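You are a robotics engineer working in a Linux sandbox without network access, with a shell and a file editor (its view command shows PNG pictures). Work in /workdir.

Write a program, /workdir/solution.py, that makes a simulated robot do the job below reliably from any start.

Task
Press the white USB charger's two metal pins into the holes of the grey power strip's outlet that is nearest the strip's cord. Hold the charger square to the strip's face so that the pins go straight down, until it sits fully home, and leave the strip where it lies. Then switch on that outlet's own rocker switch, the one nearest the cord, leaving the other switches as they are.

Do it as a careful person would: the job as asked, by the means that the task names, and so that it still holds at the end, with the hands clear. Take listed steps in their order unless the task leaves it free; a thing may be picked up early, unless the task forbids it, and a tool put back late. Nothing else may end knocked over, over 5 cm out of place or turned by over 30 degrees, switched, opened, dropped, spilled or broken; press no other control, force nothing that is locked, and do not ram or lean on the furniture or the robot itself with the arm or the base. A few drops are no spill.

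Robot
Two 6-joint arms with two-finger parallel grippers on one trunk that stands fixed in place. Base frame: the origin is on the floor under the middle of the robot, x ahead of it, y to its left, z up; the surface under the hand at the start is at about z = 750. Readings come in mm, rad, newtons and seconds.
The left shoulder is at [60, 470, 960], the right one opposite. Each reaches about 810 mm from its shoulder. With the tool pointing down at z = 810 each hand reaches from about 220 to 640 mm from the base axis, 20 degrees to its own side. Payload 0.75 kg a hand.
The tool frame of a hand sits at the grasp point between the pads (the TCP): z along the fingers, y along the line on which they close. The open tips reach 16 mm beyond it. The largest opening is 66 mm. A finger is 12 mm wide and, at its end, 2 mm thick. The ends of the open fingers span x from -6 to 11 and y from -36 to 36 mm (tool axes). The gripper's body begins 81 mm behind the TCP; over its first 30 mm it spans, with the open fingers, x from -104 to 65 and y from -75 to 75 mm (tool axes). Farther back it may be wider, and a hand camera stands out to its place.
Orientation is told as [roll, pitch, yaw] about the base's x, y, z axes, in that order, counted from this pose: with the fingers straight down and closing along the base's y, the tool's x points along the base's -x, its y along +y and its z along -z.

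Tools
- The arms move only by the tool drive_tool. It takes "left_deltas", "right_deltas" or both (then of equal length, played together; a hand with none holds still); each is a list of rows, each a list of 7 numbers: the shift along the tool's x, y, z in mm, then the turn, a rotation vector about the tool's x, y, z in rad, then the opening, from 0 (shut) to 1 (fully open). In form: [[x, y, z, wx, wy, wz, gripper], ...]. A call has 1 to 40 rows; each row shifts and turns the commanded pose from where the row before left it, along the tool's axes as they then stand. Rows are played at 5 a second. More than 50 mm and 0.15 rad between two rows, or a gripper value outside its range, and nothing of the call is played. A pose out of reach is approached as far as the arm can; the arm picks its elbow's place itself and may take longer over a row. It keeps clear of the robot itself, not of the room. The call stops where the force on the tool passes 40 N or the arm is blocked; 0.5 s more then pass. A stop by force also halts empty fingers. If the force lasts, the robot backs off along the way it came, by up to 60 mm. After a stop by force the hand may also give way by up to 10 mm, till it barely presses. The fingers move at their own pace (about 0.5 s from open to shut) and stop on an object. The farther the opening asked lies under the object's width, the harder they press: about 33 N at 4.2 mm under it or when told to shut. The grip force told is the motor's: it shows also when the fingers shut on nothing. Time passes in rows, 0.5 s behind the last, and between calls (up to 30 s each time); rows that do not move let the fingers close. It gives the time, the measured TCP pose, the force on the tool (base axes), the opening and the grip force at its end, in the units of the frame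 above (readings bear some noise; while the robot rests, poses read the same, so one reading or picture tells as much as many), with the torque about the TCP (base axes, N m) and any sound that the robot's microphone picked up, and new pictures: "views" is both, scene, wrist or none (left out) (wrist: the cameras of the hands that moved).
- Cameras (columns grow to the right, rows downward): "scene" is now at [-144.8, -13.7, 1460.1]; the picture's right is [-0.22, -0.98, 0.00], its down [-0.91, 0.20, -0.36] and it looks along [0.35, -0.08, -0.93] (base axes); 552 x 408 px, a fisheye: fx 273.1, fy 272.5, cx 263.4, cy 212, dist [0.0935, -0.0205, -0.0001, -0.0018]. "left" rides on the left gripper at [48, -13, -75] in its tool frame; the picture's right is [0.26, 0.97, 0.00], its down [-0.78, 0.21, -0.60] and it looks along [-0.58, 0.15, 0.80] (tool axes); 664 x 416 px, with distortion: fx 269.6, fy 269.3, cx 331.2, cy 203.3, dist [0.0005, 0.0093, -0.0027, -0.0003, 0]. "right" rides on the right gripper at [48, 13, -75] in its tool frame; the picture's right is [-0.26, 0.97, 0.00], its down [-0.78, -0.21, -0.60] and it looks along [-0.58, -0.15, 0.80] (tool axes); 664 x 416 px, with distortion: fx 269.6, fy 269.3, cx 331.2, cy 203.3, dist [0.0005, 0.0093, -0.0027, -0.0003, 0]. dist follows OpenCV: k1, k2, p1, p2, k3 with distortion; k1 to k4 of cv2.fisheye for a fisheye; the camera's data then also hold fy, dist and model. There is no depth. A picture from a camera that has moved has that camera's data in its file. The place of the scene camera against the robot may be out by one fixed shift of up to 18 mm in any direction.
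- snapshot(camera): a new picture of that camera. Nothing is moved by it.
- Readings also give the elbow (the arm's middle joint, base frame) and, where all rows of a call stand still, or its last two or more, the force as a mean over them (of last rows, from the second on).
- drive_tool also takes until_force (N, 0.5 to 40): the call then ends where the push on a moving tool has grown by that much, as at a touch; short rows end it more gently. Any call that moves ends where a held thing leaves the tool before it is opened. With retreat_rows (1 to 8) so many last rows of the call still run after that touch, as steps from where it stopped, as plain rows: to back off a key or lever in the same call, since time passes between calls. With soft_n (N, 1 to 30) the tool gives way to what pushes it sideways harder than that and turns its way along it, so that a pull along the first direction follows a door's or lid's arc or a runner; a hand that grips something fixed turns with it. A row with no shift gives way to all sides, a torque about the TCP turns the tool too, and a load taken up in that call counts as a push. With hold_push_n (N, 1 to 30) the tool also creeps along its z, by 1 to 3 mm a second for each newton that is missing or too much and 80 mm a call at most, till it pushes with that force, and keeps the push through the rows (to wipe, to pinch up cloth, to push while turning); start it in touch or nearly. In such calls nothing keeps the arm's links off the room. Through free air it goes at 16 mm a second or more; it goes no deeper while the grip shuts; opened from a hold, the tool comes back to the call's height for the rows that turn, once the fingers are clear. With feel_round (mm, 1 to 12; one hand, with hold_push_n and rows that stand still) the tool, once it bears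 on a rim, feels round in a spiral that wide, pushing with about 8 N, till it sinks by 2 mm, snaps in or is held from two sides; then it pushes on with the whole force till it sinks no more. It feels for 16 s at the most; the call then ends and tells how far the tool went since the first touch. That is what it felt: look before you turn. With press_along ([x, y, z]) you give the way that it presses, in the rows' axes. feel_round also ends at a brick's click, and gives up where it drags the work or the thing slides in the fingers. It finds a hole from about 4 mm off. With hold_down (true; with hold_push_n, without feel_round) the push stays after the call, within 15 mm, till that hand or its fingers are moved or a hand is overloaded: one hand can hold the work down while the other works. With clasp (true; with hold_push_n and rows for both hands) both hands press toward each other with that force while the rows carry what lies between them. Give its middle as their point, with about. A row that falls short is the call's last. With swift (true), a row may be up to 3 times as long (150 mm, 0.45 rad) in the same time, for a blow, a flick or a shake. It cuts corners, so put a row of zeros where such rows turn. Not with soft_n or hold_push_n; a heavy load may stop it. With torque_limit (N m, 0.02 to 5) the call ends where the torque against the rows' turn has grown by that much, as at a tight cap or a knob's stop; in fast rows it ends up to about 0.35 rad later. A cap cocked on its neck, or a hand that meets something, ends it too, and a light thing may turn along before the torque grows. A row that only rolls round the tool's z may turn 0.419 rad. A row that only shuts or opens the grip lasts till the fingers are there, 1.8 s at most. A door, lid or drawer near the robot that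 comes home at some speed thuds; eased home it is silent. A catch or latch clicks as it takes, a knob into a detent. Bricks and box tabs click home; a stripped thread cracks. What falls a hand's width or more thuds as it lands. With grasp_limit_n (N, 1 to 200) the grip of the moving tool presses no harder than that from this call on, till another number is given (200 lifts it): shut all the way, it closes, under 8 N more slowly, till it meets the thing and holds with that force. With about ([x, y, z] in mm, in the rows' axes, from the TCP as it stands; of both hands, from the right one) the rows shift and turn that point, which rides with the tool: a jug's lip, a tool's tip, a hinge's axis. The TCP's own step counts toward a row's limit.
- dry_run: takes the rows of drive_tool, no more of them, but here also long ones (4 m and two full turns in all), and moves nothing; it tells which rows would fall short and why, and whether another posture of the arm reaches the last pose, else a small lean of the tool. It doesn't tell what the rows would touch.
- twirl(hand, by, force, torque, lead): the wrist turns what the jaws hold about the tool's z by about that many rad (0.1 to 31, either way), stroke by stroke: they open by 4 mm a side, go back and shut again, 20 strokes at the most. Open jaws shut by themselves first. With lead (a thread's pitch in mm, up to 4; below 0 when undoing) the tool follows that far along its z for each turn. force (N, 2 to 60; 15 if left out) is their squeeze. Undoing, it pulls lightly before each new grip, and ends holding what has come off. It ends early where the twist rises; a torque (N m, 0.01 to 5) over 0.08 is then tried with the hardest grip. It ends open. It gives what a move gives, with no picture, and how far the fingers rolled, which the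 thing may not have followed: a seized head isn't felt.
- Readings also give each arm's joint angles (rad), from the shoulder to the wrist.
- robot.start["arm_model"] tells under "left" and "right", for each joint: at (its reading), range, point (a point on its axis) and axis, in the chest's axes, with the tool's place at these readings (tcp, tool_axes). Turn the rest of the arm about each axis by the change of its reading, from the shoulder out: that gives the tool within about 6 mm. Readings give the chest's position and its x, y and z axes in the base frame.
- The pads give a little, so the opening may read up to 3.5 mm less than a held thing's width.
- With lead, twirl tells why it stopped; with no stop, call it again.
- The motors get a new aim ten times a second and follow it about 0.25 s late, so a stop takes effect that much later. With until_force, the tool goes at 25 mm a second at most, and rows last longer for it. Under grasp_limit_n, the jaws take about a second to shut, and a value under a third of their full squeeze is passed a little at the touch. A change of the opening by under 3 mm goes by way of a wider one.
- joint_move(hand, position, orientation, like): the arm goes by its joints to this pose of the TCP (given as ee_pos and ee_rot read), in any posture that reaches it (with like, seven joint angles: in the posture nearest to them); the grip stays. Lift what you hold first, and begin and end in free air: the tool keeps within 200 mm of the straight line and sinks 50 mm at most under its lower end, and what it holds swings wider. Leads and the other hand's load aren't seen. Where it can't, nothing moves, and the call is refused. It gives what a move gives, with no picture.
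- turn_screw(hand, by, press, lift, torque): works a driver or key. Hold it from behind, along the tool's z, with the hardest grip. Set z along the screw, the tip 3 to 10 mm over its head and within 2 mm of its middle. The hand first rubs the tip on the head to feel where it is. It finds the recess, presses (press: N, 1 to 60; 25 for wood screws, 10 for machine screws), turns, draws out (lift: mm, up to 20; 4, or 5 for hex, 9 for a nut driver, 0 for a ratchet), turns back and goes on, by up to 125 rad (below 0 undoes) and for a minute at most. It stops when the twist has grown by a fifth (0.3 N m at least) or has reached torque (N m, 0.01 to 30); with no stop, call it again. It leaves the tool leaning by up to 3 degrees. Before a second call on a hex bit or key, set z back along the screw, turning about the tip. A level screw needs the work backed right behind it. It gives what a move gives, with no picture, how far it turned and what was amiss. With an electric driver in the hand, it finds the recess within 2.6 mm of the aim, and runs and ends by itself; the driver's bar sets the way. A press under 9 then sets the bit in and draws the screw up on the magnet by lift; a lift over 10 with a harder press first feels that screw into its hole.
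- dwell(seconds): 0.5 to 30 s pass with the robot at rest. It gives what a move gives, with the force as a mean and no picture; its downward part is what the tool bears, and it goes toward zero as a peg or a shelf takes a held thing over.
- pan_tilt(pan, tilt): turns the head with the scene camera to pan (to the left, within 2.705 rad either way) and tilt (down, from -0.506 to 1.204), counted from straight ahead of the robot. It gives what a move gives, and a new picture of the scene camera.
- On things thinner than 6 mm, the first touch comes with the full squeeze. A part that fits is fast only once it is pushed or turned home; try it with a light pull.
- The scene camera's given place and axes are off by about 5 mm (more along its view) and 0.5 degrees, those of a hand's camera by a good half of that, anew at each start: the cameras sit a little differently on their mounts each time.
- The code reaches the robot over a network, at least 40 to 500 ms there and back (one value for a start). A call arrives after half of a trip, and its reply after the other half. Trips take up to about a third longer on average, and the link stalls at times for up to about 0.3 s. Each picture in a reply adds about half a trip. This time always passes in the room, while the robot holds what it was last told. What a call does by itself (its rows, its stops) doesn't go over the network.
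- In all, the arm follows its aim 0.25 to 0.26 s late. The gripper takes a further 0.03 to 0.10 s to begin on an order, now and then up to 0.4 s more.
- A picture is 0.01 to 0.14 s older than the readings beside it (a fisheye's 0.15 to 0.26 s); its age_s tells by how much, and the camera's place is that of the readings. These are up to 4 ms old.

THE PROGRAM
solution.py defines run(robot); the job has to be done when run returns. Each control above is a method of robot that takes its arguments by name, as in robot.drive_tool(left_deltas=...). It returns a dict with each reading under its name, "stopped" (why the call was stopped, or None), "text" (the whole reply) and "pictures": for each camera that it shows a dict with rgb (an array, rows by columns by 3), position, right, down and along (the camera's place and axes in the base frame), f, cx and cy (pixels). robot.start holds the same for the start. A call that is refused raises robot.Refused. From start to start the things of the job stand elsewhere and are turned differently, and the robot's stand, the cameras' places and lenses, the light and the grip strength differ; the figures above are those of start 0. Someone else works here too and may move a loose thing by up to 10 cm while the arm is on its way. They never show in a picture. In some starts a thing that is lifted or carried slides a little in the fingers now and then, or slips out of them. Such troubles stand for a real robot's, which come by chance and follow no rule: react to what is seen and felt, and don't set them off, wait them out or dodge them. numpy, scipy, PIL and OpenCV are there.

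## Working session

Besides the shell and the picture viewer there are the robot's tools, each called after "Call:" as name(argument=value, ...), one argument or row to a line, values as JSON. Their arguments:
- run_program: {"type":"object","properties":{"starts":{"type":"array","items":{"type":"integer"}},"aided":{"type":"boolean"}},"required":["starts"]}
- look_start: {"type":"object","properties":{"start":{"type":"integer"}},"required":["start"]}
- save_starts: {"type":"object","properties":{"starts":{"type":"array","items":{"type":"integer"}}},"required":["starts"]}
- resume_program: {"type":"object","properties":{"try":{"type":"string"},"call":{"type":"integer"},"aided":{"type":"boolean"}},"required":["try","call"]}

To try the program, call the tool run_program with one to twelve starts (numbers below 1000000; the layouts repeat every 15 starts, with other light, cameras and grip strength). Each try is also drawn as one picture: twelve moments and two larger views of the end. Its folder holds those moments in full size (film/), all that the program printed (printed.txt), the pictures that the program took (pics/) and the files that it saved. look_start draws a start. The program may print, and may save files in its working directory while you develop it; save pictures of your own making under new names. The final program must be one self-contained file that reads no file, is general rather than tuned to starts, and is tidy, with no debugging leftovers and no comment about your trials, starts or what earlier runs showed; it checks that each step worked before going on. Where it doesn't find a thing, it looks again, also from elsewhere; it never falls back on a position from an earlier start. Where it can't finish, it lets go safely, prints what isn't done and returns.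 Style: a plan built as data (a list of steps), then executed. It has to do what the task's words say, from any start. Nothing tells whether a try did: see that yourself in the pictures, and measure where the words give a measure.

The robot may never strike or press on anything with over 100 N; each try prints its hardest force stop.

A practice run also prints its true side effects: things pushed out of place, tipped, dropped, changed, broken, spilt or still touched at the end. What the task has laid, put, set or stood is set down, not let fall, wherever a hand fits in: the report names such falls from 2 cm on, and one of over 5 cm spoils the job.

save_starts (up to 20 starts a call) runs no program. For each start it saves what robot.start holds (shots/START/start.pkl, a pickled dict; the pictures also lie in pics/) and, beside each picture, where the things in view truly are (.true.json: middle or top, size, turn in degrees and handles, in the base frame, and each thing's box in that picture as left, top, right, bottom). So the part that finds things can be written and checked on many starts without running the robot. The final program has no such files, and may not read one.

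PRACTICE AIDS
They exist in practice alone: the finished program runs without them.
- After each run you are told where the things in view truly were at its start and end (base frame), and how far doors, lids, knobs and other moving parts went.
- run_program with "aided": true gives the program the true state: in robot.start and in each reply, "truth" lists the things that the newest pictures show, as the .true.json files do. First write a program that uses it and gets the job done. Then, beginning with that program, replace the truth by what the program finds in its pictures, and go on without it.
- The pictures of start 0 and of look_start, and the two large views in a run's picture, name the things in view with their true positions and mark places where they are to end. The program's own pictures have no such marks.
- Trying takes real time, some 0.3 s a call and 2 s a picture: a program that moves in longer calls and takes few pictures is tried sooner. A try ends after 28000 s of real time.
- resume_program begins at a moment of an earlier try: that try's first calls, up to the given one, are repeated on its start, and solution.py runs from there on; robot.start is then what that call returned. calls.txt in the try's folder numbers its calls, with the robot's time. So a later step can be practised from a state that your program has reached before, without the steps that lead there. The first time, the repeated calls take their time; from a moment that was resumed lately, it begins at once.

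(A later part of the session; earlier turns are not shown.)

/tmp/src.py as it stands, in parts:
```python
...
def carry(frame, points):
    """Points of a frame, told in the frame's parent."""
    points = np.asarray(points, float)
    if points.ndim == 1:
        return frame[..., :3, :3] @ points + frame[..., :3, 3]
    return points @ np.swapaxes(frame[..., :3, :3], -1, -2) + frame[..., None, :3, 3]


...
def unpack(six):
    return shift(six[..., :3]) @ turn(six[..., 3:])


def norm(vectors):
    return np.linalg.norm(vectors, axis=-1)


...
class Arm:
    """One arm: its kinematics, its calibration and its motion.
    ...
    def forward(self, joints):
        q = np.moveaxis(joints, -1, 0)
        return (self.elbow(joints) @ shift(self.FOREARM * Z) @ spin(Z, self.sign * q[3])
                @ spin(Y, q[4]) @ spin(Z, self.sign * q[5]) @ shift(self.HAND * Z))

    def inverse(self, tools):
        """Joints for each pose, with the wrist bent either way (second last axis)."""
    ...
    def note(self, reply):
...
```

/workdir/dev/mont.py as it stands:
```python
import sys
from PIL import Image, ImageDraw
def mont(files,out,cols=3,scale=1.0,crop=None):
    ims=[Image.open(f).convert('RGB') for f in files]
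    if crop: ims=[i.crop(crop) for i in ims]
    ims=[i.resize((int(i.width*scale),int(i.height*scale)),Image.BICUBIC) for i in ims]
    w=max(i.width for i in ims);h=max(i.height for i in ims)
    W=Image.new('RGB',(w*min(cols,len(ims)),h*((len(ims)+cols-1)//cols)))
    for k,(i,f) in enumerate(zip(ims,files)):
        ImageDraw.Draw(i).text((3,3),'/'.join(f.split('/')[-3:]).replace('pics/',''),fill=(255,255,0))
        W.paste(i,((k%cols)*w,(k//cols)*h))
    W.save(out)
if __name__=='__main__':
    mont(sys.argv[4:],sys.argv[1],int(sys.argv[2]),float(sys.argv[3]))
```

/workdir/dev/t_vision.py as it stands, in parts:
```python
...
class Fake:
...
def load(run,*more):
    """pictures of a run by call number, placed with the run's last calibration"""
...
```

Call:
run_program(
  starts=[3,0,7],
  aided=true,
)

```text
start 3: the program ran to its end; ended at 371 s after 159 calls; force stops 0; side effects: none; picture: runs/011_start3/film.png
truly, at the start (base frame, mm): USB charger middle [510.0, -94.0, 769.0], turned -143.0 degrees; power strip middle [445.0, 134.0, 766.0], turned 70.0 degrees; fifth outlet switch middle [364.0, 145.0, 784.0], turned to -11.0 degrees (shut -11.0, open 11.0); sealer arm middle [622.0, -703.0, 920.0], turned to -0.0 degrees (shut 0.0, open 70.0); pillow biscuit middle [444.0, -506.0, 755.0], turned -102.0 degrees; chocolate tart middle [460.0, -482.0, 766.0], turned -33.0 degrees; pillow biscuit middle [449.0, -486.0, 755.0], turned -68.0 degrees; pillow biscuit middle [434.0, -467.0, 755.0], turned -3.0 degrees; pillow biscuit middle [434.0, -456.0, 765.0], turned 32.0 degrees; sealer outlet switch middle [405.0, 130.0, 784.0], turned to 11.0 degrees (shut -11.0, open 11.0); pillow biscuit middle [454.0, -460.0, 755.0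], turned 20.0 degrees; pillow biscuit middle [432.0, -450.0, 755.0], turned 27.0 degrees; pillow biscuit middle [440.0, -434.0, 767.0], turned 23.0 degrees; third outlet switch middle [445.0, 115.0, 784.0], turned to -11.0 degrees (shut -11.0, open 11.0); pillow biscuit middle [427.0, -435.0, 755.0], turned 16.0 degrees; pillow biscuit middle [409.0, -429.0, 755.0], turned -69.0 degrees
truly, at the end (base frame, mm): USB charger middle [374.0, 172.0, 796.0], turned 70.0 degrees; power strip middle [444.0, 134.0, 766.0], turned 70.0 degrees; fifth outlet switch middle [364.0, 144.0, 784.0], turned to 11.0 degrees (shut -11.0, open 11.0); pillow biscuit middle [409.0, -429.0, 755.0], turned -69.0 degrees; pillow biscuit middle [434.0, -456.0, 765.0], turned 32.0 degrees; pillow biscuit middle [440.0, -434.0, 767.0], turned 23.0 degrees; pillow biscuit middle [427.0, -435.0, 755.0], turned 16.0 degrees; pillow biscuit middle [432.0, -450.0, 755.0], turned 27.0 degrees; pillow biscuit middle [434.0, -467.0, 755.0], turned -3.0 degrees; chocolate tart middle [460.0, -482.0, 766.0], turned -33.0 degrees; chocolate tart middle [454.0, -432.0, 756.0], turned -72.0 degrees; pillow biscuit middle [449.0, -486.0, 755.0], turned -68.0 degrees; pillow biscuit middle [454.0, -460.0, 755.0], turned 20.0 degrees; pillow biscuit middle [444.0, -506.0, 755.0], turned -102.0 degrees; pillow biscuit middle [471.0, -455.0, 755.0], turned -2.0 degrees; pillow biscuit middle [484.0, -470.0, 755.0], turned -60.0 degrees
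truly, parts that move: fifth outlet switch turns from -11 (shut) to 11 (open) degrees: -11 at the start, -11 to 11 on the way, 11 at the end; sealer arm turns from 0 (shut) to 70 (open) degrees: -0 at the start, -0 to -0 on the way, -0 at the end; sealer outlet switch turns from -11 (shut) to 11 (open) degrees: 11 at the start, 11 to 11 on the way, 11 at the end; third outlet switch turns from -11 (shut) to 11 (open) degrees: -11 at the start, -11 to -11 on the way, -11 at the end; second outlet switch turns from -11 (shut) to 11 (open) degrees: 11 at the start, 11 to 11 on the way, 11 at the end; first outlet switch turns from -11 (shut) to 11 (open) degrees: 11 at the start, 11 to 11 on the way, 11 at the end; kitchen scale tare button slides from 0 (shut) to 2 (open) mm: -0 at the start, -0 to -0 on the way, -0 at the end
calls 159 cpu 27

start 0: the program ran to its end; ended at 408 s after 158 calls; force stops 0; side effects: none; picture: runs/011_start0/film.png
truly, at the start (base frame, mm): USB charger middle [539.0, -43.0, 769.0], turned -163.0 degrees; power strip middle [368.0, 40.0, 766.0], turned 135.0 degrees; fifth outlet switch middle [325.0, -29.0, 784.0], turned to -11.0 degrees (shut -11.0, open 11.0); sealer outlet switch middle [356.0, 2.0, 784.0], turned to 11.0 degrees (shut -11.0, open 11.0); third outlet switch middle [386.0, 32.0, 784.0], turned to -11.0 degrees (shut -11.0, open 11.0); second outlet switch middle [416.0, 63.0, 784.0], turned to 11.0 degrees (shut -11.0, open 11.0); first outlet switch middle [446.0, 94.0, 784.0], turned to 11.0 degrees (shut -11.0, open 11.0); sticky label middle [469.0, -263.0, 752.0], turned -59.0 degrees; backing paper middle [469.0, -263.0, 750.0], turned -59.0 degrees; blue marker pen middle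 [597.0, -238.0, 822.0], turned -57.0 degrees; mesh pen holder middle [570.0, -266.0, 796.0], turned -86.0 degrees
truly, at the end (base frame, mm): USB charger middle [305.0, -8.0, 797.0], turned 137.0 degrees; power strip middle [369.0, 40.0, 766.0], turned 136.0 degrees; fifth outlet switch middle [327.0, -29.0, 784.0], turned to 11.0 degrees (shut -11.0, open 11.0); pillow biscuit middle [409.0, -479.0, 755.0], turned -69.0 degrees; pillow biscuit middle [440.0, -484.0, 767.0], turned 23.0 degrees; pillow biscuit middle [434.0, -506.0, 765.0], turned 32.0 degrees; pillow biscuit middle [427.0, -485.0, 755.0], turned 16.0 degrees; pillow biscuit middle [432.0, -500.0, 755.0], turned 27.0 degrees; pillow biscuit middle [434.0, -517.0, 755.0], turned -3.0 degrees; chocolate tart middle [453.0, -482.0, 756.0], turned -72.0 degrees; chocolate tart middle [460.0, -532.0, 766.0], turned -33.0 degrees; pillow biscuit middle [454.0, -510.0, 755.0], turned 20.0 degrees; pillow biscuit middle [449.0, -536.0, 755.0], turned -68.0 degrees; pillow biscuit middle [443.0, -556.0, 755.0], turned -102.0 degrees; pillow biscuit middle [471.0, -505.0, 755.0], turned -2.0 degrees; pillow biscuit middle [487.0, -496.0, 755.0], turned -52.0 degrees
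truly, parts that move: fifth outlet switch turns from -11 (shut) to 11 (open) degrees: -11 at the start, -11 to 11 on the way, 11 at the end; sealer outlet switch turns from -11 (shut) to 11 (open) degrees: 11 at the start, 11 to 11 on the way, 11 at the end; third outlet switch turns from -11 (shut) to 11 (open) degrees: -11 at the start, -11 to -11 on the way, -11 at the end; second outlet switch turns from -11 (shut) to 11 (open) degrees: 11 at the start, 11 to 11 on the way, 11 at the end; first outlet switch turns from -11 (shut) to 11 (open) degrees: 11 at the start, 11 to 11 on the way, 11 at the end
calls 158 cpu 17

start 7: the program ran to its end; ended at 432 s after 189 calls; force stops 1, the hardest at 40 N; side effects: none; picture: runs/011_start7/film.png
truly, at the start (base frame, mm): USB charger middle [368.0, -25.0, 769.0], turned 137.0 degrees; power strip middle [382.0, 106.0, 766.0], turned 115.0 degrees; fifth outlet switch middle [318.0, 56.0, 784.0], turned to -11.0 degrees (shut -11.0, open 11.0); sealer outlet switch middle [357.0, 74.0, 784.0], turned to 11.0 degrees (shut -11.0, open 11.0); blue marker pen middle [497.0, -188.0, 822.0], turned -57.0 degrees; third outlet switch middle [396.0, 93.0, 784.0], turned to -11.0 degrees (shut -11.0, open 11.0); second outlet switch middle [435.0, 111.0, 784.0], turned to 11.0 degrees (shut -11.0, open 11.0); first outlet switch middle [474.0, 130.0, 784.0], turned to 11.0 degrees (shut -11.0, open 11.0); mesh pen holder middle [470.0, -216.0, 796.0], turned -86.0 degrees; sticky label middle [369.0, -213.0, 752.0], turned -59.0 degrees; backing paper middle [369.0, -213.0, 750.0], turned -59.0 degrees; blue marker cap middle [497.0, -204.0, 768.0], turned -57.0 degrees; mix label middle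 [485.0, 320.0, 750.0], turned -78.0 degrees; backing paper middle [485.0, 320.0, 750.0], turned -78.0 degrees; tart label middle [535.0, 335.0, 750.0], turned -98.0 degrees; backing paper middle [535.0, 335.0, 750.0], turned -98.0 degrees
truly, at the end (base frame, mm): USB charger middle [306.0, 82.0, 797.0], turned 114.0 degrees; power strip middle [382.0, 105.0, 766.0], turned 115.0 degrees; fifth outlet switch middle [319.0, 55.0, 784.0], turned to 11.0 degrees (shut -11.0, open 11.0); pillow biscuit middle [340.0, -434.0, 767.0], turned 23.0 degrees; pillow biscuit middle [334.0, -456.0, 765.0], turned 32.0 degrees; chocolate tart middle [360.0, -482.0, 766.0], turned -33.0 degrees; pillow biscuit middle [309.0, -429.0, 755.0], turned -69.0 degrees; pillow biscuit middle [327.0, -435.0, 755.0], turned 16.0 degrees; pillow biscuit middle [332.0, -450.0, 755.0], turned 27.0 degrees; pillow biscuit middle [334.0, -467.0, 755.0], turned -3.0 degrees; chocolate tart middle [354.0, -432.0, 756.0], turned -72.0 degrees; pillow biscuit middle [354.0, -460.0, 755.0], turned 20.0 degrees; pillow biscuit middle [349.0, -486.0, 755.0], turned -68.0 degrees; pillow biscuit middle [344.0, -506.0, 755.0], turned -102.0 degrees; pillow biscuit middle [372.0, -455.0, 755.0], turned -2.0 degrees; pillow biscuit middle [384.0, -470.0, 755.0], turned -60.0 degrees
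truly, parts that move: fifth outlet switch turns from -11 (shut) to 11 (open) degrees: -11 at the start, -11 to 11 on the way, 11 at the end; sealer outlet switch turns from -11 (shut) to 11 (open) degrees: 11 at the start, 11 to 11 on the way, 11 at the end; third outlet switch turns from -11 (shut) to 11 (open) degrees: -11 at the start, -11 to -11 on the way, -11 at the end; second outlet switch turns from -11 (shut) to 11 (open) degrees: 11 at the start, 11 to 11 on the way, 11 at the end; first outlet switch turns from -11 (shut) to 11 (open) degrees: 11 at the start, 11 to 11 on the way, 11 at the end; kitchen scale tare button slides from 0 (shut) to 2 (open) mm: -0 at the start, -0 to -0 on the way, -0 at the end; sealer arm turns from 0 (shut) to 70 (open) degrees: -0 at the start, -0 to -0 on the way, -0 at the end
calibrate the arms: the right arm fell short: stopped in row 25 (right hand): the force on the tool passed its limit at 40 N (the readings are from after the stop); the commanded pose is now the measured one
calls 189 cpu 21
```

```bash
cd /workdir; for s in 0 7; do echo "#### $s"; grep -v -E '^\[[0-9]+\]      (glide|follow|travel)' runs/011_start$s/debug.txt | cut -c1-200; done
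```

```text
#### 0
[0] == find the strip
[9] == calibrate the arms
[42] calibrated 12 misfit 1.61 strip [299.85  -0.23 781.94] 46.08
[42] left [-0.38  0.23 -0.18 -0.85  1.6   0.89] [-3.01  1.79  1.93 -0.2  -0.06 -0.01]
[42] right [ 0.82  0.39 -0.28 -1.13 -1.41 -5.64] [-0.61  0.61  2.85 -0.41  0.19  0.02]
[42] scene error [6.24 7.08 0.  ]
[42] == find the charger
[49]    sighted [(np.float64(0.98), np.float64(1.0)), (np.float64(0.98), np.float64(1.0)), (np.float64(0.98), np.float64(1.0)), (np.float64(0.99), np.float64(0.0)), (np.float64(0.99), np.float64(0.0))
[49] charger [534.23 -41.35 766.53] up [-0.    1.    0.01] pins [ 0.95  0.31 -0.01] scene [539.48 -41.19 767.94]
[49] == lay the charger handy
[49] move right [ 0.67  0.22 -0.71] 58.00 0.27 None
[49] == take the charger
[57] near look 0.99 1.00 [-0.93  0.41 -0.74  0.04  0.18 -0.12]
[60] near look 0.98 1.00 [-0.28  0.38  0.05  0.05  0.21 -0.11]
[65] grip 30.80 0.88 1.00 [-0.34  1.54  0.79 -0.13  0.02  0.27]
[65] == bring it to the outlet
[65] seats [2.79 9.82]
[67] == steer the pins over the holes
[68] grip 30.80 0.91 1.00 [-0.27  1.69  0.75  0.18  0.01  0.12]
[68] outlet 4 [-1.13 -0.45  0.36  0.71 -0.05  0.2 ]
[68]    tips [-0.81 -1.49 16.66] [-0.78  0.79 -0.1 ]
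[74] grip 30.80 0.90 1.00 [-0.28  1.82  0.77  0.36 -0.05 -0.42]
[74] outlet 4 [-0.1  -0.21  0.18  0.37 -0.02  0.02]
[74]    tips [-0.04  0.58 11.46] [0.39 0.41 0.14]
[79] grip 30.80 0.86 0.88 [-0.21  1.35  0.85 -1.53  0.19  0.98]
[79] outlet 4 [-0.06  0.44  0.38  0.41  0.05 -0.16]
[79]    tips [ 1.79 -0.31  3.63] [-1.95 -0.04  1.54]
[84] grip 30.80 0.81 1.00 [-0.22  1.45  0.8  -1.    0.    0.37]
[84] outlet 4 [ 0.03 -0.25  0.16  0.54  0.05  0.  ]
[84]    tips [-0.77  4.22  6.75] [ 0.4  -0.63 -0.55]
[89] grip 30.80 0.81 1.00 [-0.24  1.43  0.78 -1.   -0.01  0.05]
[89] outlet 4 [ 0.13 -0.09  0.17  0.47  0.09  0.  ]
[89]    tips [-0.15 -0.65  3.64] [-0.01 -0.26 -0.67]
[89] == set the pins into the holes
[90]      press 0.00 [ 0.37 -1.4  13.12] [-4.3, -15.9, 3.8] []
[91]      press 0.00 [ 0.62 -0.38 10.82] [-3.8, -12.0, 6.0] []
[92]      press 0.00 [ 0.72 -0.28 10.72] [-5.0, -15.8, 8.3] []
[93]      press 1.50 [ 0.71 -0.56  7.51] [-7.9, -25.5, 8.6] []
[94]      press 1.50 [ 0.71 -0.47  7.21] [-8.4, -23.2, 10.2] []
[95]      press 3.00 [ 0.83 -0.4   6.81] [-5.2, -14.0, 12.6] []
[96]      press 6.00 [ 0.96 -0.37  5.59] [-6.0, -16.3, 17.9] []
[97]      press 6.00 [ 0.98 -0.4   5.29] [0.2, 8.5, 18.5] []
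[98] grip 30.80 0.84 0.00 [-0.34  1.79  0.81  0.1   0.23 -0.36]
[98] outlet 5 [ 0.09 -0.21  0.39  0.44  0.07  0.16]
[98]    tips [ 0.13 -0.22 -8.99] [ 0.65  0.32 -0.31]
[98] == press the charger in
[99]      press 6 [0.53 0.05 2.9 ] [0.5, 10.7, 16.0] []
[100]      press 6 [0.69 0.07 1.1 ] [1.2, 14.8, 16.8] []
[101]      press 6 [ 0.73 -0.18  1.1 ] [4.6, 24.8, 15.3] []
[102]      press 9 [ 0.74 -0.13  1.09] [-6.0, -16.2, 20.6] []
[103]      press 12 [ 0.76 -0.17  0.99] [2.0, 18.5, 25.7] []
[104]      press 14 [ 0.88 -0.29  0.99] [-3.6, -8.2, 27.8] []
[105] grip 30.80 0.90 0.00 [-0.38  1.59  0.93 -0.6   0.47 -0.3 ]
[105] outlet 5 [ 0.12 -0.57  0.37  0.39  0.07  0.09]
[105]    tips [  0.19  -0.73 -12.97] [-1.15  0.07  0.53]
[108] == see that it sits fully home
[122] inspect 12 [ 0.63 -0.16 -0.36  0.09 -0.    0.07] 0.82 [ 0.5   0.23 -0.39] [False, True, False, True, True]
[122] == switch the outlet on
[122] poke right 3.14 lean 20.00 [-1.    0.03  0.    0.01  0.34 -0.94] [ 4.9  -1.18 16.  ]
[128] before poke
[134]      press 0.00 [ 1.63  2.44 10.15] [7.1, 8.2, 0.0] []
[135]      press 1.50 [0.14 0.48 6.75] [3.6, 4.1, 3.0] []
[136]      press 1.50 [-0.89 -0.22  3.36] [-5.5, -6.0, 6.5] []
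[137]      press 1.50 [0.18 1.57 2.75] [-10.5, -15.9, 11.9] ['heard: click']
[138]      press 3.00 [0.3  1.69 2.55] [4.3, 3.8, 16.8] []
[139]      press 6.00 [0.33 1.81 2.45] [8.6, 7.7, 22.3] []
[140] poked [  7.05 -35.99   4.45]
[156] inspect 12 [ 0.13 -0.53  0.45  0.22  0.11  0.07] 0.97 [ 0.28 -0.04 -0.27] [True, True, False, True, False]
[156] == withdraw the hands
#### 7
[0] == find the strip
[9] == calibrate the arms
[37] TROUBLE the right arm fell short: stopped in row 25 (right hand): the force on the tool passed its limit at 40 N (the readings are from after the stop); the commanded pose is now the measured one
[37] == find the strip
[44] == calibrate the arms
[75] calibrated 12 misfit 1.57 strip [304.79  90.37 782.5 ] 25.74
[75] left [-1.25 -0.03  0.05  2.02  0.26  2.31] [ 0.2   0.28  2.36  0.03 -0.23 -0.23]
[75] right [ 1.22  0.5  -0.77 -2.22 -1.41  1.03] [ 0.3  -1.04 -2.43  0.21  0.05  0.06]
[75] scene error [2.92 1.99 0.  ]
[75] == find the charger
[82]    sighted [(np.float64(0.8), np.float64(1.0)), (np.float64(0.93), np.float64(0.0)), (np.float64(0.91), np.float64(0.0)), (np.float64(0.87), np.float64(0.0)), (np.float64(0.96), np.float64(0.0))]
[82] charger [366.33 -19.13 768.13] up [ 0.01  1.   -0.  ] pins [ 0.73 -0.69  0.  ] scene [369.71 -18.97 768.5 ]
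[82] == lay the charger handy
[82] move left [ 0.41 -0.4  -0.82] 58.00 0.40 None
[82] == take the charger
[91] near look 0.97 1.00 [ 0.51  1.13 -0.98 -0.79  0.51 -0.45]
[95] near look 0.99 1.00 [ 0.31 -0.32 -0.16  0.59  0.32 -0.41]
[101] grip 30.80 0.95 1.00 [ 0.67  1.33 -0.49 -0.11 -0.3   0.48]
[101] == bring it to the outlet
[101] seats [1.17  inf]
[103] == steer the pins over the holes
[104] grip 30.80 0.92 1.00 [ 0.68  1.35 -0.45 -0.11 -0.31  0.57]
[104] outlet 9 [ 0.55 -0.74  0.75 -0.09  0.13  0.01]
[104]    tips [ 1.49  5.03 14.53] [ 1.64 -0.33 -0.24]
[109] grip 30.80 0.93 1.00 [ 0.68  1.33 -0.46 -0.11 -0.28  0.59]
[109] outlet 9 [-0.21 -0.14  0.71 -0.01  0.12  0.02]
[109]    tips [ 0.82  0.24 11.15] [-0.03 -0.26 -0.07]
[114] grip 30.80 0.91 1.00 [ 0.68  1.46 -0.49  0.12 -0.24  0.71]
[114] outlet 7 [-0.11  0.35  0.69 -0.05  0.17 -0.1 ]
[114]    tips [-1.01  0.15  3.11] [ 0.26 -0.23  0.03]
[119] grip 30.80 0.92 1.00 [ 0.67  1.44 -0.48  0.15 -0.19  0.75]
[119] outlet 6 [0.04 0.03 1.06 0.05 0.15 0.01]
[119]    tips [ 0.86 -1.28  4.14] [-0.32 -0.11  0.35]
[124] grip 30.80 0.92 1.00 [ 0.67  1.42 -0.47  0.09 -0.2   0.88]
[124] outlet 7 [0.22 0.   0.77 0.   0.13 0.1 ]
[124]    tips [ 0.02 -1.17  4.53] [-0.39 -0.16  0.2 ]
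[129] grip 30.80 0.92 1.00 [ 0.67  1.48 -0.5   0.23 -0.17  0.88]
[129] outlet 7 [-0.26 -0.17  0.78 -0.04  0.13 -0.03]
[129]    tips [-0.83  0.98  2.35] [ 0.34 -0.19 -0.46]
[134] grip 30.80 0.92 1.00 [ 0.67  1.38 -0.48 -0.05 -0.19  0.68]
[134] outlet 8 [ 0.4  -0.52  0.42 -0.19  0.08  0.08]
[134]    tips [-0.84 -1.14  4.59] [-0.55  0.15 -0.38]
[134] == set the pins into the holes
[135]      press 0.00 [ 0.9  -0.63 15.67] [-6.9, 7.8, 4.8] []
[136]      press 0.00 [ 0.23 -0.11 12.28] [-1.5, -0.1, 6.1] []
[137]      press 0.00 [ 0.41 -0.21 10.97] [-5.6, 7.1, 11.1] []
[138]      press 0.00 [ 0.55 -0.9   9.75] [-5.3, 8.1, 12.7] []
[139]      press 0.00 [ 0.61 -0.98  8.75] [-4.2, 6.5, 11.3] []
[140]      press 0.00 [ 0.74 -1.1   8.25] [-2.8, 4.3, 11.9] []
[141]      press 1.50 [ 0.61 -1.29  7.55] [-0.9, -0.1, 12.8] []
[142]      press 3.00 [ 0.73 -1.28  6.74] [0.0, 0.5, 15.1] []
[143]      press 3.00 [ 0.76 -1.3   6.63] [-0.1, 0.7, 14.8] []
[144]      press 6.00 [ 0.68 -1.26  6.24] [-1.6, 1.4, 16.9] []
[145] grip 30.80 0.89 0.00 [ 0.78  1.2  -0.37 -0.5  -0.37  1.38]
[145] outlet 7 [-0.13 -0.85  0.75 -0.06  0.18 -0.05]
[145]    tips [ 0.26 -0.96 -7.98] [-1.   -0.3   0.76]
[145] == press the charger in
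[146]      press 6 [ 0.78 -0.56  5.4 ] [-8.3, 7.2, 18.9] []
[147]      press 9 [ 0.49 -0.5   1.9 ] [-2.7, 2.2, 19.7] []
[148]      press 9 [ 0.21 -0.48  1.3 ] [1.9, -6.7, 23.0] []
[149]      press 12 [ 0.22 -0.45  1.18] [2.3, -4.1, 25.5] []
[150]      press 14 [ 0.17 -0.28  1.1 ] [-4.1, 1.7, 27.4] []
[151] grip 30.80 0.91 0.00 [ 0.75  1.29 -0.37 -0.26 -0.32  0.93]
[151] outlet 7 [-0.17  0.64  0.78  0.1   0.2  -0.15]
[151]    tips [  0.16  -0.9  -12.93] [-0.1   0.1  -0.53]
[154] == see that it sits fully home
[157] inspect 11 [0.68 0.31 0.13 0.02 0.18 0.05] 1.00 [-0.31 -0.01 -0.18] [False, True, False, True, True]
[157] == switch the outlet on
[157] poke right 3.31 lean 20.00 [-0.98 -0.05 -0.17  0.15  0.31 -0.94] [ 5.83 -0.99 16.  ]
[168] before poke
[174]      press 0.00 [0.13 0.2  3.08] [-12.6, -19.7, 4.5] []
[175]      press 0.00 [0.88 0.6  2.29] [-6.3, -9.3, 5.8] ['heard: click']
[176]      press 1.50 [0.87 0.53 2.1 ] [2.1, 0.7, 10.0] []
[177]      press 3.00 [0.85 0.55 2.1 ] [4.9, 7.8, 13.4] []
[178]      press 6.00 [0.88 0.34 2.11] [-4.1, -5.6, 14.4] []
[179] poked [  6.44 -37.07   4.11]
[187] inspect 11 [-0.44  0.39  0.07  0.03  0.21  0.03] 1.00 [-0.24 -0.11 -0.13] [True, True, False, True, True]
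[187] == withdraw the hands
```

View /workdir/runs/011_start7/film.png

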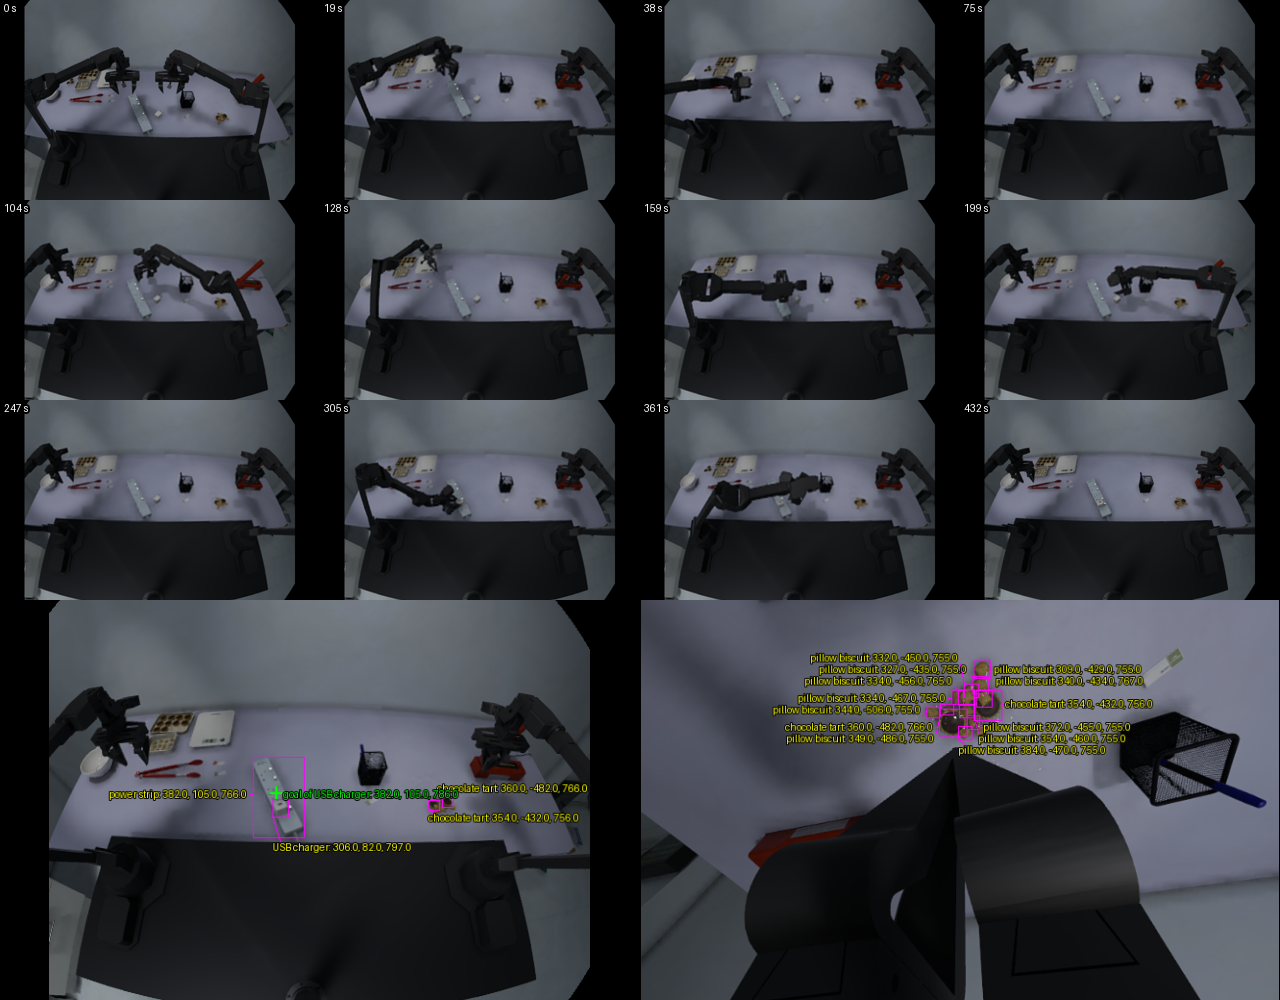

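```bash
cd /workdir; grep -E '^\[(2[5-9]|3[0-9])\]' runs/011_start7/debug.txt | cut -c1-220; cat > dev/t7.py <<'E'
exec(open('/workdir/dev/t_vision.py').read())
run,n0,h=sys.argv[1],int(sys.argv[2]),sys.argv[3]
L=pickle.load(open(f'runs/{run}/log.pkl','rb'))
a=Arm(Fake(L[0][3]),h)
R={n:(kw,r) for n,_,kw,r in L}
a.note(R[n0-1][1]);T=a.forward(a.joints);q=a.joints
print('start',q,T[:3,3])
for k,row in enumerate(R[n0][0][h+'_deltas']):
    T=T@unpack(np.array(row[:6]));q=min(a.inverse(T),key=lambda j:norm(j-q));print(k+1,q,T[:3,3].round(),T[:3,2],'wrist',carry(T,-200*Z).round())
print(R[n0][1]['text'])
E
python3 dev/t7.py 011_start7 37 right
```

```text
[25]      follow left 31 to [ 0.08 -0.4   2.05  0.    1.48  0.08] lag [ -3.47 -19.28   8.18   3.26  -6.87  -1.9 ] 2.91
[25]      travel left None [ 0.2 -0.4 -1.4]
[29]      follow right 27 to [ 1.14  0.61  1.06 -0.16  1.09 -0.54] lag [  4.98   3.43 -18.67   4.33  -1.33  -2.68] 7.55
[29]      travel right None [ 2.   -2.54 -7.49]
[31]      travel right None [ 0.76 -1.53 -7.84]
[33]      follow right 15 to [ 1.13  0.85  0.57 -0.15  1.43 -1.63] lag [  3.6   -3.33 -11.8    3.68   0.99  -0.81] 6.92
[33]      travel right None [ 1.48 -2.03 -9.45]
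[35]      travel right None [ 2.57 -1.11 -4.04]
[37]      follow right 46 to [ 1.18  0.83  0.58 -0.17  1.39  2.18] lag [ 242.82  -92.5    54.02 -384.8   -68.28 1981.55] 86.07
[37] TROUBLE the right arm fell short: stopped in row 25 (right hand): the force on the tool passed its limit at 40 N (the readings are from after the stop); the commanded pose is now the measured one
[37] == find the strip
[38]      follow right 28 to [ 0.08 -0.4   2.05 -0.    1.49  0.08] lag [ 25.36 -19.25  -0.67 -24.99  20.32  32.02] 7.27
[38]      travel right None [ 2.6 -2.4 -4. ]
start [ 0.7   1.01  0.48  0.61  1.51 -1.74] [452.   10.7 928.2]
1 [ 0.72  0.98  0.46  0.57  1.52 -1.64] [451.  14. 951.] [-0.24  0.51 -0.82] wrist [ 498.  -89. 1116.]
2 [ 0.73  0.98  0.46  0.56  1.52 -1.56] [448.  16. 952.] [-0.23  0.51 -0.83] wrist [ 493.  -85. 1118.]
3 [ 0.74  0.97  0.46  0.54  1.51 -1.47] [445.  18. 953.] [-0.22  0.5  -0.84] wrist [ 489.  -81. 1121.]
4 [ 0.75  0.97  0.47  0.52  1.51 -1.39] [443.  20. 954.] [-0.21  0.49 -0.85] wrist [ 484.  -77. 1123.]
5 [ 0.76  0.96  0.47  0.51  1.51 -1.3 ] [440.  22. 954.] [-0.2   0.48 -0.85] wrist [ 480.  -74. 1125.]
6 [ 0.77  0.96  0.47  0.49  1.51 -1.22] [437.  24. 955.] [-0.19  0.47 -0.86] wrist [ 475.  -70. 1128.]
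7 [ 0.78  0.95  0.47  0.47  1.5  -1.13] [434.  27. 956.] [-0.18  0.46 -0.87] wrist [ 470.  -66. 1130.]
8 [ 0.79  0.94  0.48  0.46  1.5  -1.05] [432.  29. 957.] [-0.17  0.45 -0.87] wrist [ 465.  -62. 1132.]
9 [ 0.8   0.94  0.48  0.44  1.5  -0.96] [429.  31. 958.] [-0.16  0.45 -0.88] wrist [ 461.  -59. 1134.]
10 [ 0.81  0.94  0.48  0.42  1.49 -0.88] [426.  33. 959.] [-0.15  0.44 -0.89] wrist [ 456.  -55. 1136.]
11 [ 0.82  0.93  0.48  0.41  1.49 -0.79] [423.  35. 959.] [-0.14  0.43 -0.89] wrist [ 451.  -51. 1138.]
12 [ 0.83  0.93  0.49  0.39  1.49 -0.71] [421.  37. 960.] [-0.13  0.42 -0.9 ] wrist [ 446.  -48. 1140.]
13 [ 0.84  0.92  0.49  0.37  1.49 -0.62] [418.  39. 961.] [-0.12  0.41 -0.9 ] wrist [ 441.  -44. 1142.]
14 [ 0.85  0.92  0.49  0.36  1.48 -0.54] [415.  40. 962.] [-0.1   0.41 -0.91] wrist [ 436.  -41. 1143.]
15 [ 0.86  0.91  0.49  0.34  1.48 -0.45] [413.  42. 963.] [-0.09  0.4  -0.91] wrist [ 431.  -38. 1145.]
16 [ 0.87  0.91  0.5   0.32  1.48 -0.37] [410.  44. 964.] [-0.08  0.39 -0.92] wrist [ 427.  -34. 1147.]
17 [ 0.88  0.9   0.5   0.31  1.47 -0.28] [407.  46. 965.] [-0.07  0.39 -0.92] wrist [ 422.  -31. 1149.]
18 [ 0.89  0.9   0.5   0.29  1.47 -0.2 ] [405.  48. 965.] [-0.06  0.38 -0.92] wrist [ 417.  -28. 1150.]
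19 [ 0.9   0.9   0.51  0.27  1.47 -0.11] [402.  50. 966.] [-0.05  0.37 -0.93] wrist [ 412.  -25. 1152.]
20 [ 0.91  0.89  0.51  0.26  1.47 -0.03] [399.  51. 967.] [-0.04  0.36 -0.93] wrist [ 407.  -21. 1153.]
21 [0.92 0.89 0.51 0.24 1.46 0.06] [397.  53. 967.] [-0.02  0.36 -0.93] wrist [ 402.  -18. 1154.]
22 [0.93 0.89 0.51 0.22 1.46 0.14] [394.  55. 968.] [-0.01  0.35 -0.94] wrist [ 397.  -15. 1155.]
23 [0.94 0.88 0.52 0.21 1.46 0.23] [392.  57. 968.] [-0.    0.34 -0.94] wrist [ 392.  -12. 1156.]
24 [0.95 0.88 0.52 0.19 1.45 0.31] [389.  59. 969.] [ 0.01  0.34 -0.94] wrist [ 387.   -9. 1157.]
25 [0.96 0.88 0.52 0.17 1.45 0.4 ] [386.  60. 969.] [ 0.02  0.33 -0.94] wrist [ 382.   -6. 1158.]
26 [0.97 0.87 0.52 0.15 1.45 0.48] [384.  62. 970.] [ 0.04  0.33 -0.94] wrist [ 377.   -3. 1159.]
27 [0.99 0.87 0.53 0.14 1.45 0.57] [381.  64. 970.] [ 0.05  0.32 -0.95] wrist [ 371.   -0. 1160.]
28 [1.   0.87 0.53 0.12 1.44 0.65] [378.  65. 971.] [ 0.06  0.31 -0.95] wrist [ 366.    3. 1160.]
29 [1.01 0.87 0.53 0.1  1.44 0.74] [376.  67. 971.] [ 0.07  0.31 -0.95] wrist [ 361.    5. 1161.]
30 [1.02 0.86 0.53 0.09 1.44 0.82] [373.  69. 972.] [ 0.09  0.3  -0.95] wrist [ 356.    8. 1162.]
31 [1.03 0.86 0.54 0.07 1.43 0.91] [371.  70. 972.] [ 0.1   0.3  -0.95] wrist [ 351.   11. 1162.]
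32 [1.04 0.86 0.54 0.05 1.43 0.99] [368.  72. 973.] [ 0.11  0.29 -0.95] wrist [ 346.   14. 1163.]
33 [1.05 0.86 0.54 0.04 1.43 1.08] [365.  74. 973.] [ 0.12  0.29 -0.95] wrist [ 341.   16. 1163.]
34 [1.06 0.85 0.54 0.02 1.43 1.16] [363.  75. 974.] [ 0.14  0.28 -0.95] wrist [ 335.   19. 1164.]
35 [1.07 0.85 0.55 0.   1.42 1.25] [360.  77. 974.] [ 0.15  0.28 -0.95] wrist [ 330.   22. 1164.]
36 [ 1.08  0.85  0.55 -0.01  1.42  1.33] [357.  79. 975.] [ 0.16  0.27 -0.95] wrist [ 325.   24. 1164.]
37 [ 1.09  0.85  0.55 -0.03  1.42  1.42] [355.  80. 975.] [ 0.17  0.27 -0.95] wrist [ 320.   27. 1165.]
38 [ 1.1   0.85  0.55 -0.05  1.41  1.5 ] [352.  82. 976.] [ 0.19  0.27 -0.95] wrist [ 315.   29. 1165.]
39 [ 1.11  0.85  0.56 -0.06  1.41  1.59] [349.  84. 976.] [ 0.2   0.26 -0.94] wrist [ 309.   31. 1165.]
40 [ 1.12  0.84  0.56 -0.08  1.41  1.67] [346.  85. 977.] [ 0.21  0.26 -0.94] wrist [ 304.   34. 1165.]
time: 103.5
left_ee_pos: [299.9, 449.8, 1033.8]
left_ee_rot: [0.0, 0.012, -0.007]
left_force: [0.3, 0.1, 0.4]
left_torque: [-0.01, -0.01, 0.04]
left_finger_gap: 66.1
left_grasp_force: 0.0
left_joint angles: [0.084, -0.379, 0.0, 2.04, 0.0, 1.492, 0.075]
left_elbow: [4.1, 475.0, 1260.9]
right_ee_pos: [392.3, 54.7, 942.5]
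right_ee_rot: [0.262, -0.19, 0.712]
right_force: [-4.4, -4.5, -1.4]
right_torque: [0.22, -0.31, -0.1]
right_finger_gap: 66.1
right_grasp_force: 0.0
right_joint angles: [0.939, 0.92, 0.0, 0.527, 0.215, 1.454, 0.202]
right_elbow: [221.8, -247.9, 1094.9]
right joints allow a turn about the tool's z of: [2.793, -3.142]
chest position: [0.0, 0.1, 960.1]
chest axes: [[1.0, 0.0, 0.0], [0.0, 1.0, 0.0], [0.0, 0.0, 1.0]]
head pan, tilt: [0.0, 1.0]
stops so far: 1, the hardest at 40 N
stopped in row 25 (right hand): the force on the tool passed its limit at 40 N (the readings are from after the stop); the commanded pose is now the measured one
```

```bash
cd /workdir; cat > dev/t8.py <<'E'
import pickle,glob,sys,numpy as np
rows=[]
for f in glob.glob('runs/01[1-9]_*/log.pkl')+glob.glob('runs/009*/log.pkl'):
    for n,name,kw,r in pickle.load(open(f,'rb')):
        for h in ('left','right'):
            if h+'_deltas' in kw: rows.append((r[h+'_joint angles'][3],r[h+'_joint angles'][5],np.linalg.norm(r[h+'_force']),np.hypot(*r[h+'_force'][:2])))
rows=np.array(rows)
for lo in np.arange(.3,2.4,.15):
    m=(rows[:,0]>=lo)&(rows[:,0]<lo+.15)
    if m.any(): print(round(lo,2),m.sum(),np.percentile(rows[m,2],[50,90,100]).round(),np.percentile(rows[m,3],[50,90,100]).round())
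E
python3 dev/t8.py; grep -h travel runs/011_*/debug.txt | awk '{print $3,$4,$NF}' | tr -d '[]' | awk '{printf "%s:%s:%s ",substr($1,1,1),$2,$3}'; echo; sed -n '/^\[68\]/,/^\[89\]/p' runs/011_start0/debug.txt | grep glide | cut -c1-200;  python3 dev/mont.py pics/a.png 2 0.6 runs/011_start0/seen_{074,105,122,128,140,156}.jpg
```

```text
0.3 4 [29. 30. 31.] [29. 30. 30.]
0.45 19 [30. 34. 36.] [29. 33. 35.]
0.6 27 [28. 34. 36.] [28. 33. 35.]
0.75 53 [22. 31. 34.] [17. 30. 33.]
0.9 14 [13. 24. 27.] [13. 24. 27.]
1.05 61 [18. 24. 28.] [18. 24. 27.]
1.2 95 [14. 23. 25.] [11. 22. 24.]
1.35 24 [17. 20. 22.] [17. 20. 21.]
1.5 45 [13. 19. 23.] [ 9. 17. 23.]
1.65 7 [16. 17. 17.] [16. 17. 17.]
1.8 59 [12. 18. 25.] [ 7. 14. 17.]
1.95 114 [ 4. 14. 15.] [ 3. 13. 14.]
2.1 7 [14. 15. 15.] [14. 15. 15.]
2.25 70 [13. 17. 28.] [ 8. 13. 14.]
2.4 5 [14. 14. 15.] [14. 14. 14.]
l:None:-1.7 r:None:-1.4 l:None:-5.72 l:None:-4.29 l:None:-6.92 l:None: l:None:-4.37 l:None:-6.73 l:0:-8.09 l:None: r:None:-6.05 r:0:-6.51 r:0:-5.79 r:None:-5.44 r:25: r:None: r:0:-1.41 r:None:-8.96 r:None:-10.87 r:0:-7.87 r:None:-3.31 l:None:-3.95 l:None:-3.57 l:None:-1.19 r:None:-6.25 r:None: r:None:-1.82 l:None:-3.83 l:None:-2.87 l:None:1.03 r:None:-2.82 r:None: l:None:-0.7 r:None:-0.3 l:None:-2.86 l:None:-5.92 l:None:-4.67 l:25:-5.77 l:None:-5.22 l:None:-4.06 l:None:-2.68 l:None:-3.02 l:None:-0.7 r:None:-8.38 r:None:-7.05 r:None:-7.56 r:None:-7.71 r:None: r:None:-8.25 r:None:-1.31 r:0:-2.57 r:None:-4.46 r:None:1.36 r:None:-0.56 r:0:-2.83 r:None:-1.09 l:None:-7.54 l:0:-4.61 l:0:-4.29 l:None:-3.25 l:None:-7.53 l:None: l:None: r:None:0.9 l:None:-3.15 l:None: l:0:-3.34 l:None: l:None:-3.48 l:None:-2.35 l:0:-4.71 l:None:-1.4 r:None:-7.49 r:None:-7.84 r:None:-9.45 r:None:-4.04 r:None: l:None:-4.95 l:None: l:0:-4.54 l:None: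 l:None:-3.98 l:None:-3.95 l:0:-5.61 l:None:-1.3 r:None:-7.99 r:None:-9.45 r:None:-8.04 r:25: r:0:-10.17 r:None: r:None:-1.72 r:None:-7.81 r:0:-1.39 l:None: l:0:-9.92 l:None: l:None:-1.23 r:None:-7.98 r:None:-0.89 l:None:-4.21 l:None:-2.61 
[69]      glide right [ 0.22 -2.93 -6.01] 0.82 dq [-0.18  7.44 11.53 -4.92 -3.6   5.13] lag [ -0.15 -47.83  -4.53   8.92  -0.4   -2.13]
[70]      glide right [ 0.21 -1.61 -0.96] 0.19 dq [-0.69 -4.57 13.69 -0.94 -5.41  3.03] lag [  0.51 -44.79 -26.72   9.86  11.41  -1.53]
[71]      glide right [ 1.43 -0.39 -2.77] 0.62 dq [ -3.67  15.5  -20.5    1.25  10.95  -0.62] lag [ 2.98 -4.91 -6.73  1.66  0.75  0.02]
[72]      glide right [ 1.21 -0.94 -1.96] 0.50 dq [-2.13  5.58 -2.49 -2.18  1.3  -6.89] lag [  4.63 -50.37   4.25   7.3   -5.55   2.64]
[73]      glide right [-0.11  0.26 -0.14] 0.77 dq [  0.94   1.76  -2.04  -2.06   0.94 -12.99] lag [  3.69 -52.13   6.29   3.74  -2.04   2.47]
[75]      glide right [-0.6  -0.85 -2.62] 0.97 dq [  1.27   7.36  -2.63  -2.12   4.08 -11.64] lag [  2.43 -12.27   9.43  -0.02  -9.63   9.5 ]
[76]      glide right [-0.52 -0.21 -1.1 ] 0.39 dq [ -0.25  -5.63  12.16   4.77 -10.08   6.54] lag [ -2.25 -46.49  -2.72   5.09   0.45   2.96]
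[77]      glide right [0.18 0.29 2.84] 0.29 dq [ 0.17 -6.46  2.82 -1.26 -0.01  1.66] lag [ -0.33  -5.81 -14.05   1.24   5.47  -1.69]
[78]      glide right [0.07 1.17 1.64] 0.36 dq [ 0.47  0.12 -6.72 -0.46  2.28  1.72] lag [-0.21 -4.41 -7.32  2.45  0.66  0.57]
[80]      glide right [ 1.57 -0.02 -1.11] 0.54 dq [ -1.74  13.79 -20.33  -5.2   12.23  -9.08] lag [ -0.5  -60.28  21.51  10.45 -11.78  12.04]
[81]      glide right [ 0.36 -0.09  0.7 ] 0.23 dq [-1.46 -1.76 -0.2   2.35  0.22  0.74] lag [  3.89 -60.04  22.23   8.1  -12.3   11.3 ]
[82]      glide right [ 0.26 -1.18 -3.13] 0.37 dq [-0.66  4.    4.44 -1.01 -2.99 -0.26] lag [ 4.7  -8.41  4.83  2.25 -1.59  8.17]
[83]      glide right [-3.7   1.61  3.21] 0.43 dq [ 8.42 -6.89  3.64 -2.36  2.88  6.98] lag [ -3.72 -53.15  -6.91   6.52  -0.19  -0.07]
[85]      glide right [ 0.99 -1.06 -2.95] 0.27 dq [-3.41  1.38  5.83  3.91 -6.98  2.14] lag [-2.81 -9.79 12.25 -1.66 -5.32  0.9 ]
[86]      glide right [-0.27  1.94  1.51] 0.65 dq [ 2.46  1.56 -8.22 -3.48  1.33  6.65] lag [ -2.78 -54.71   0.8    1.82  -1.52   0.89]
[87]      glide right [ 0.38 -0.46 -1.64] 0.06 dq [-0.75  1.79  2.46 -0.33 -2.94  1.52] lag [ -4.53 -58.01   9.79   8.42  -3.58  -0.62]
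[88]      glide right [ 0.4  -0.78  0.16] 0.50 dq [-1.49  0.73 -1.53  0.78  3.8   6.24] lag [ -0.55 -60.27   2.33   4.02  -2.39  -0.84]
```

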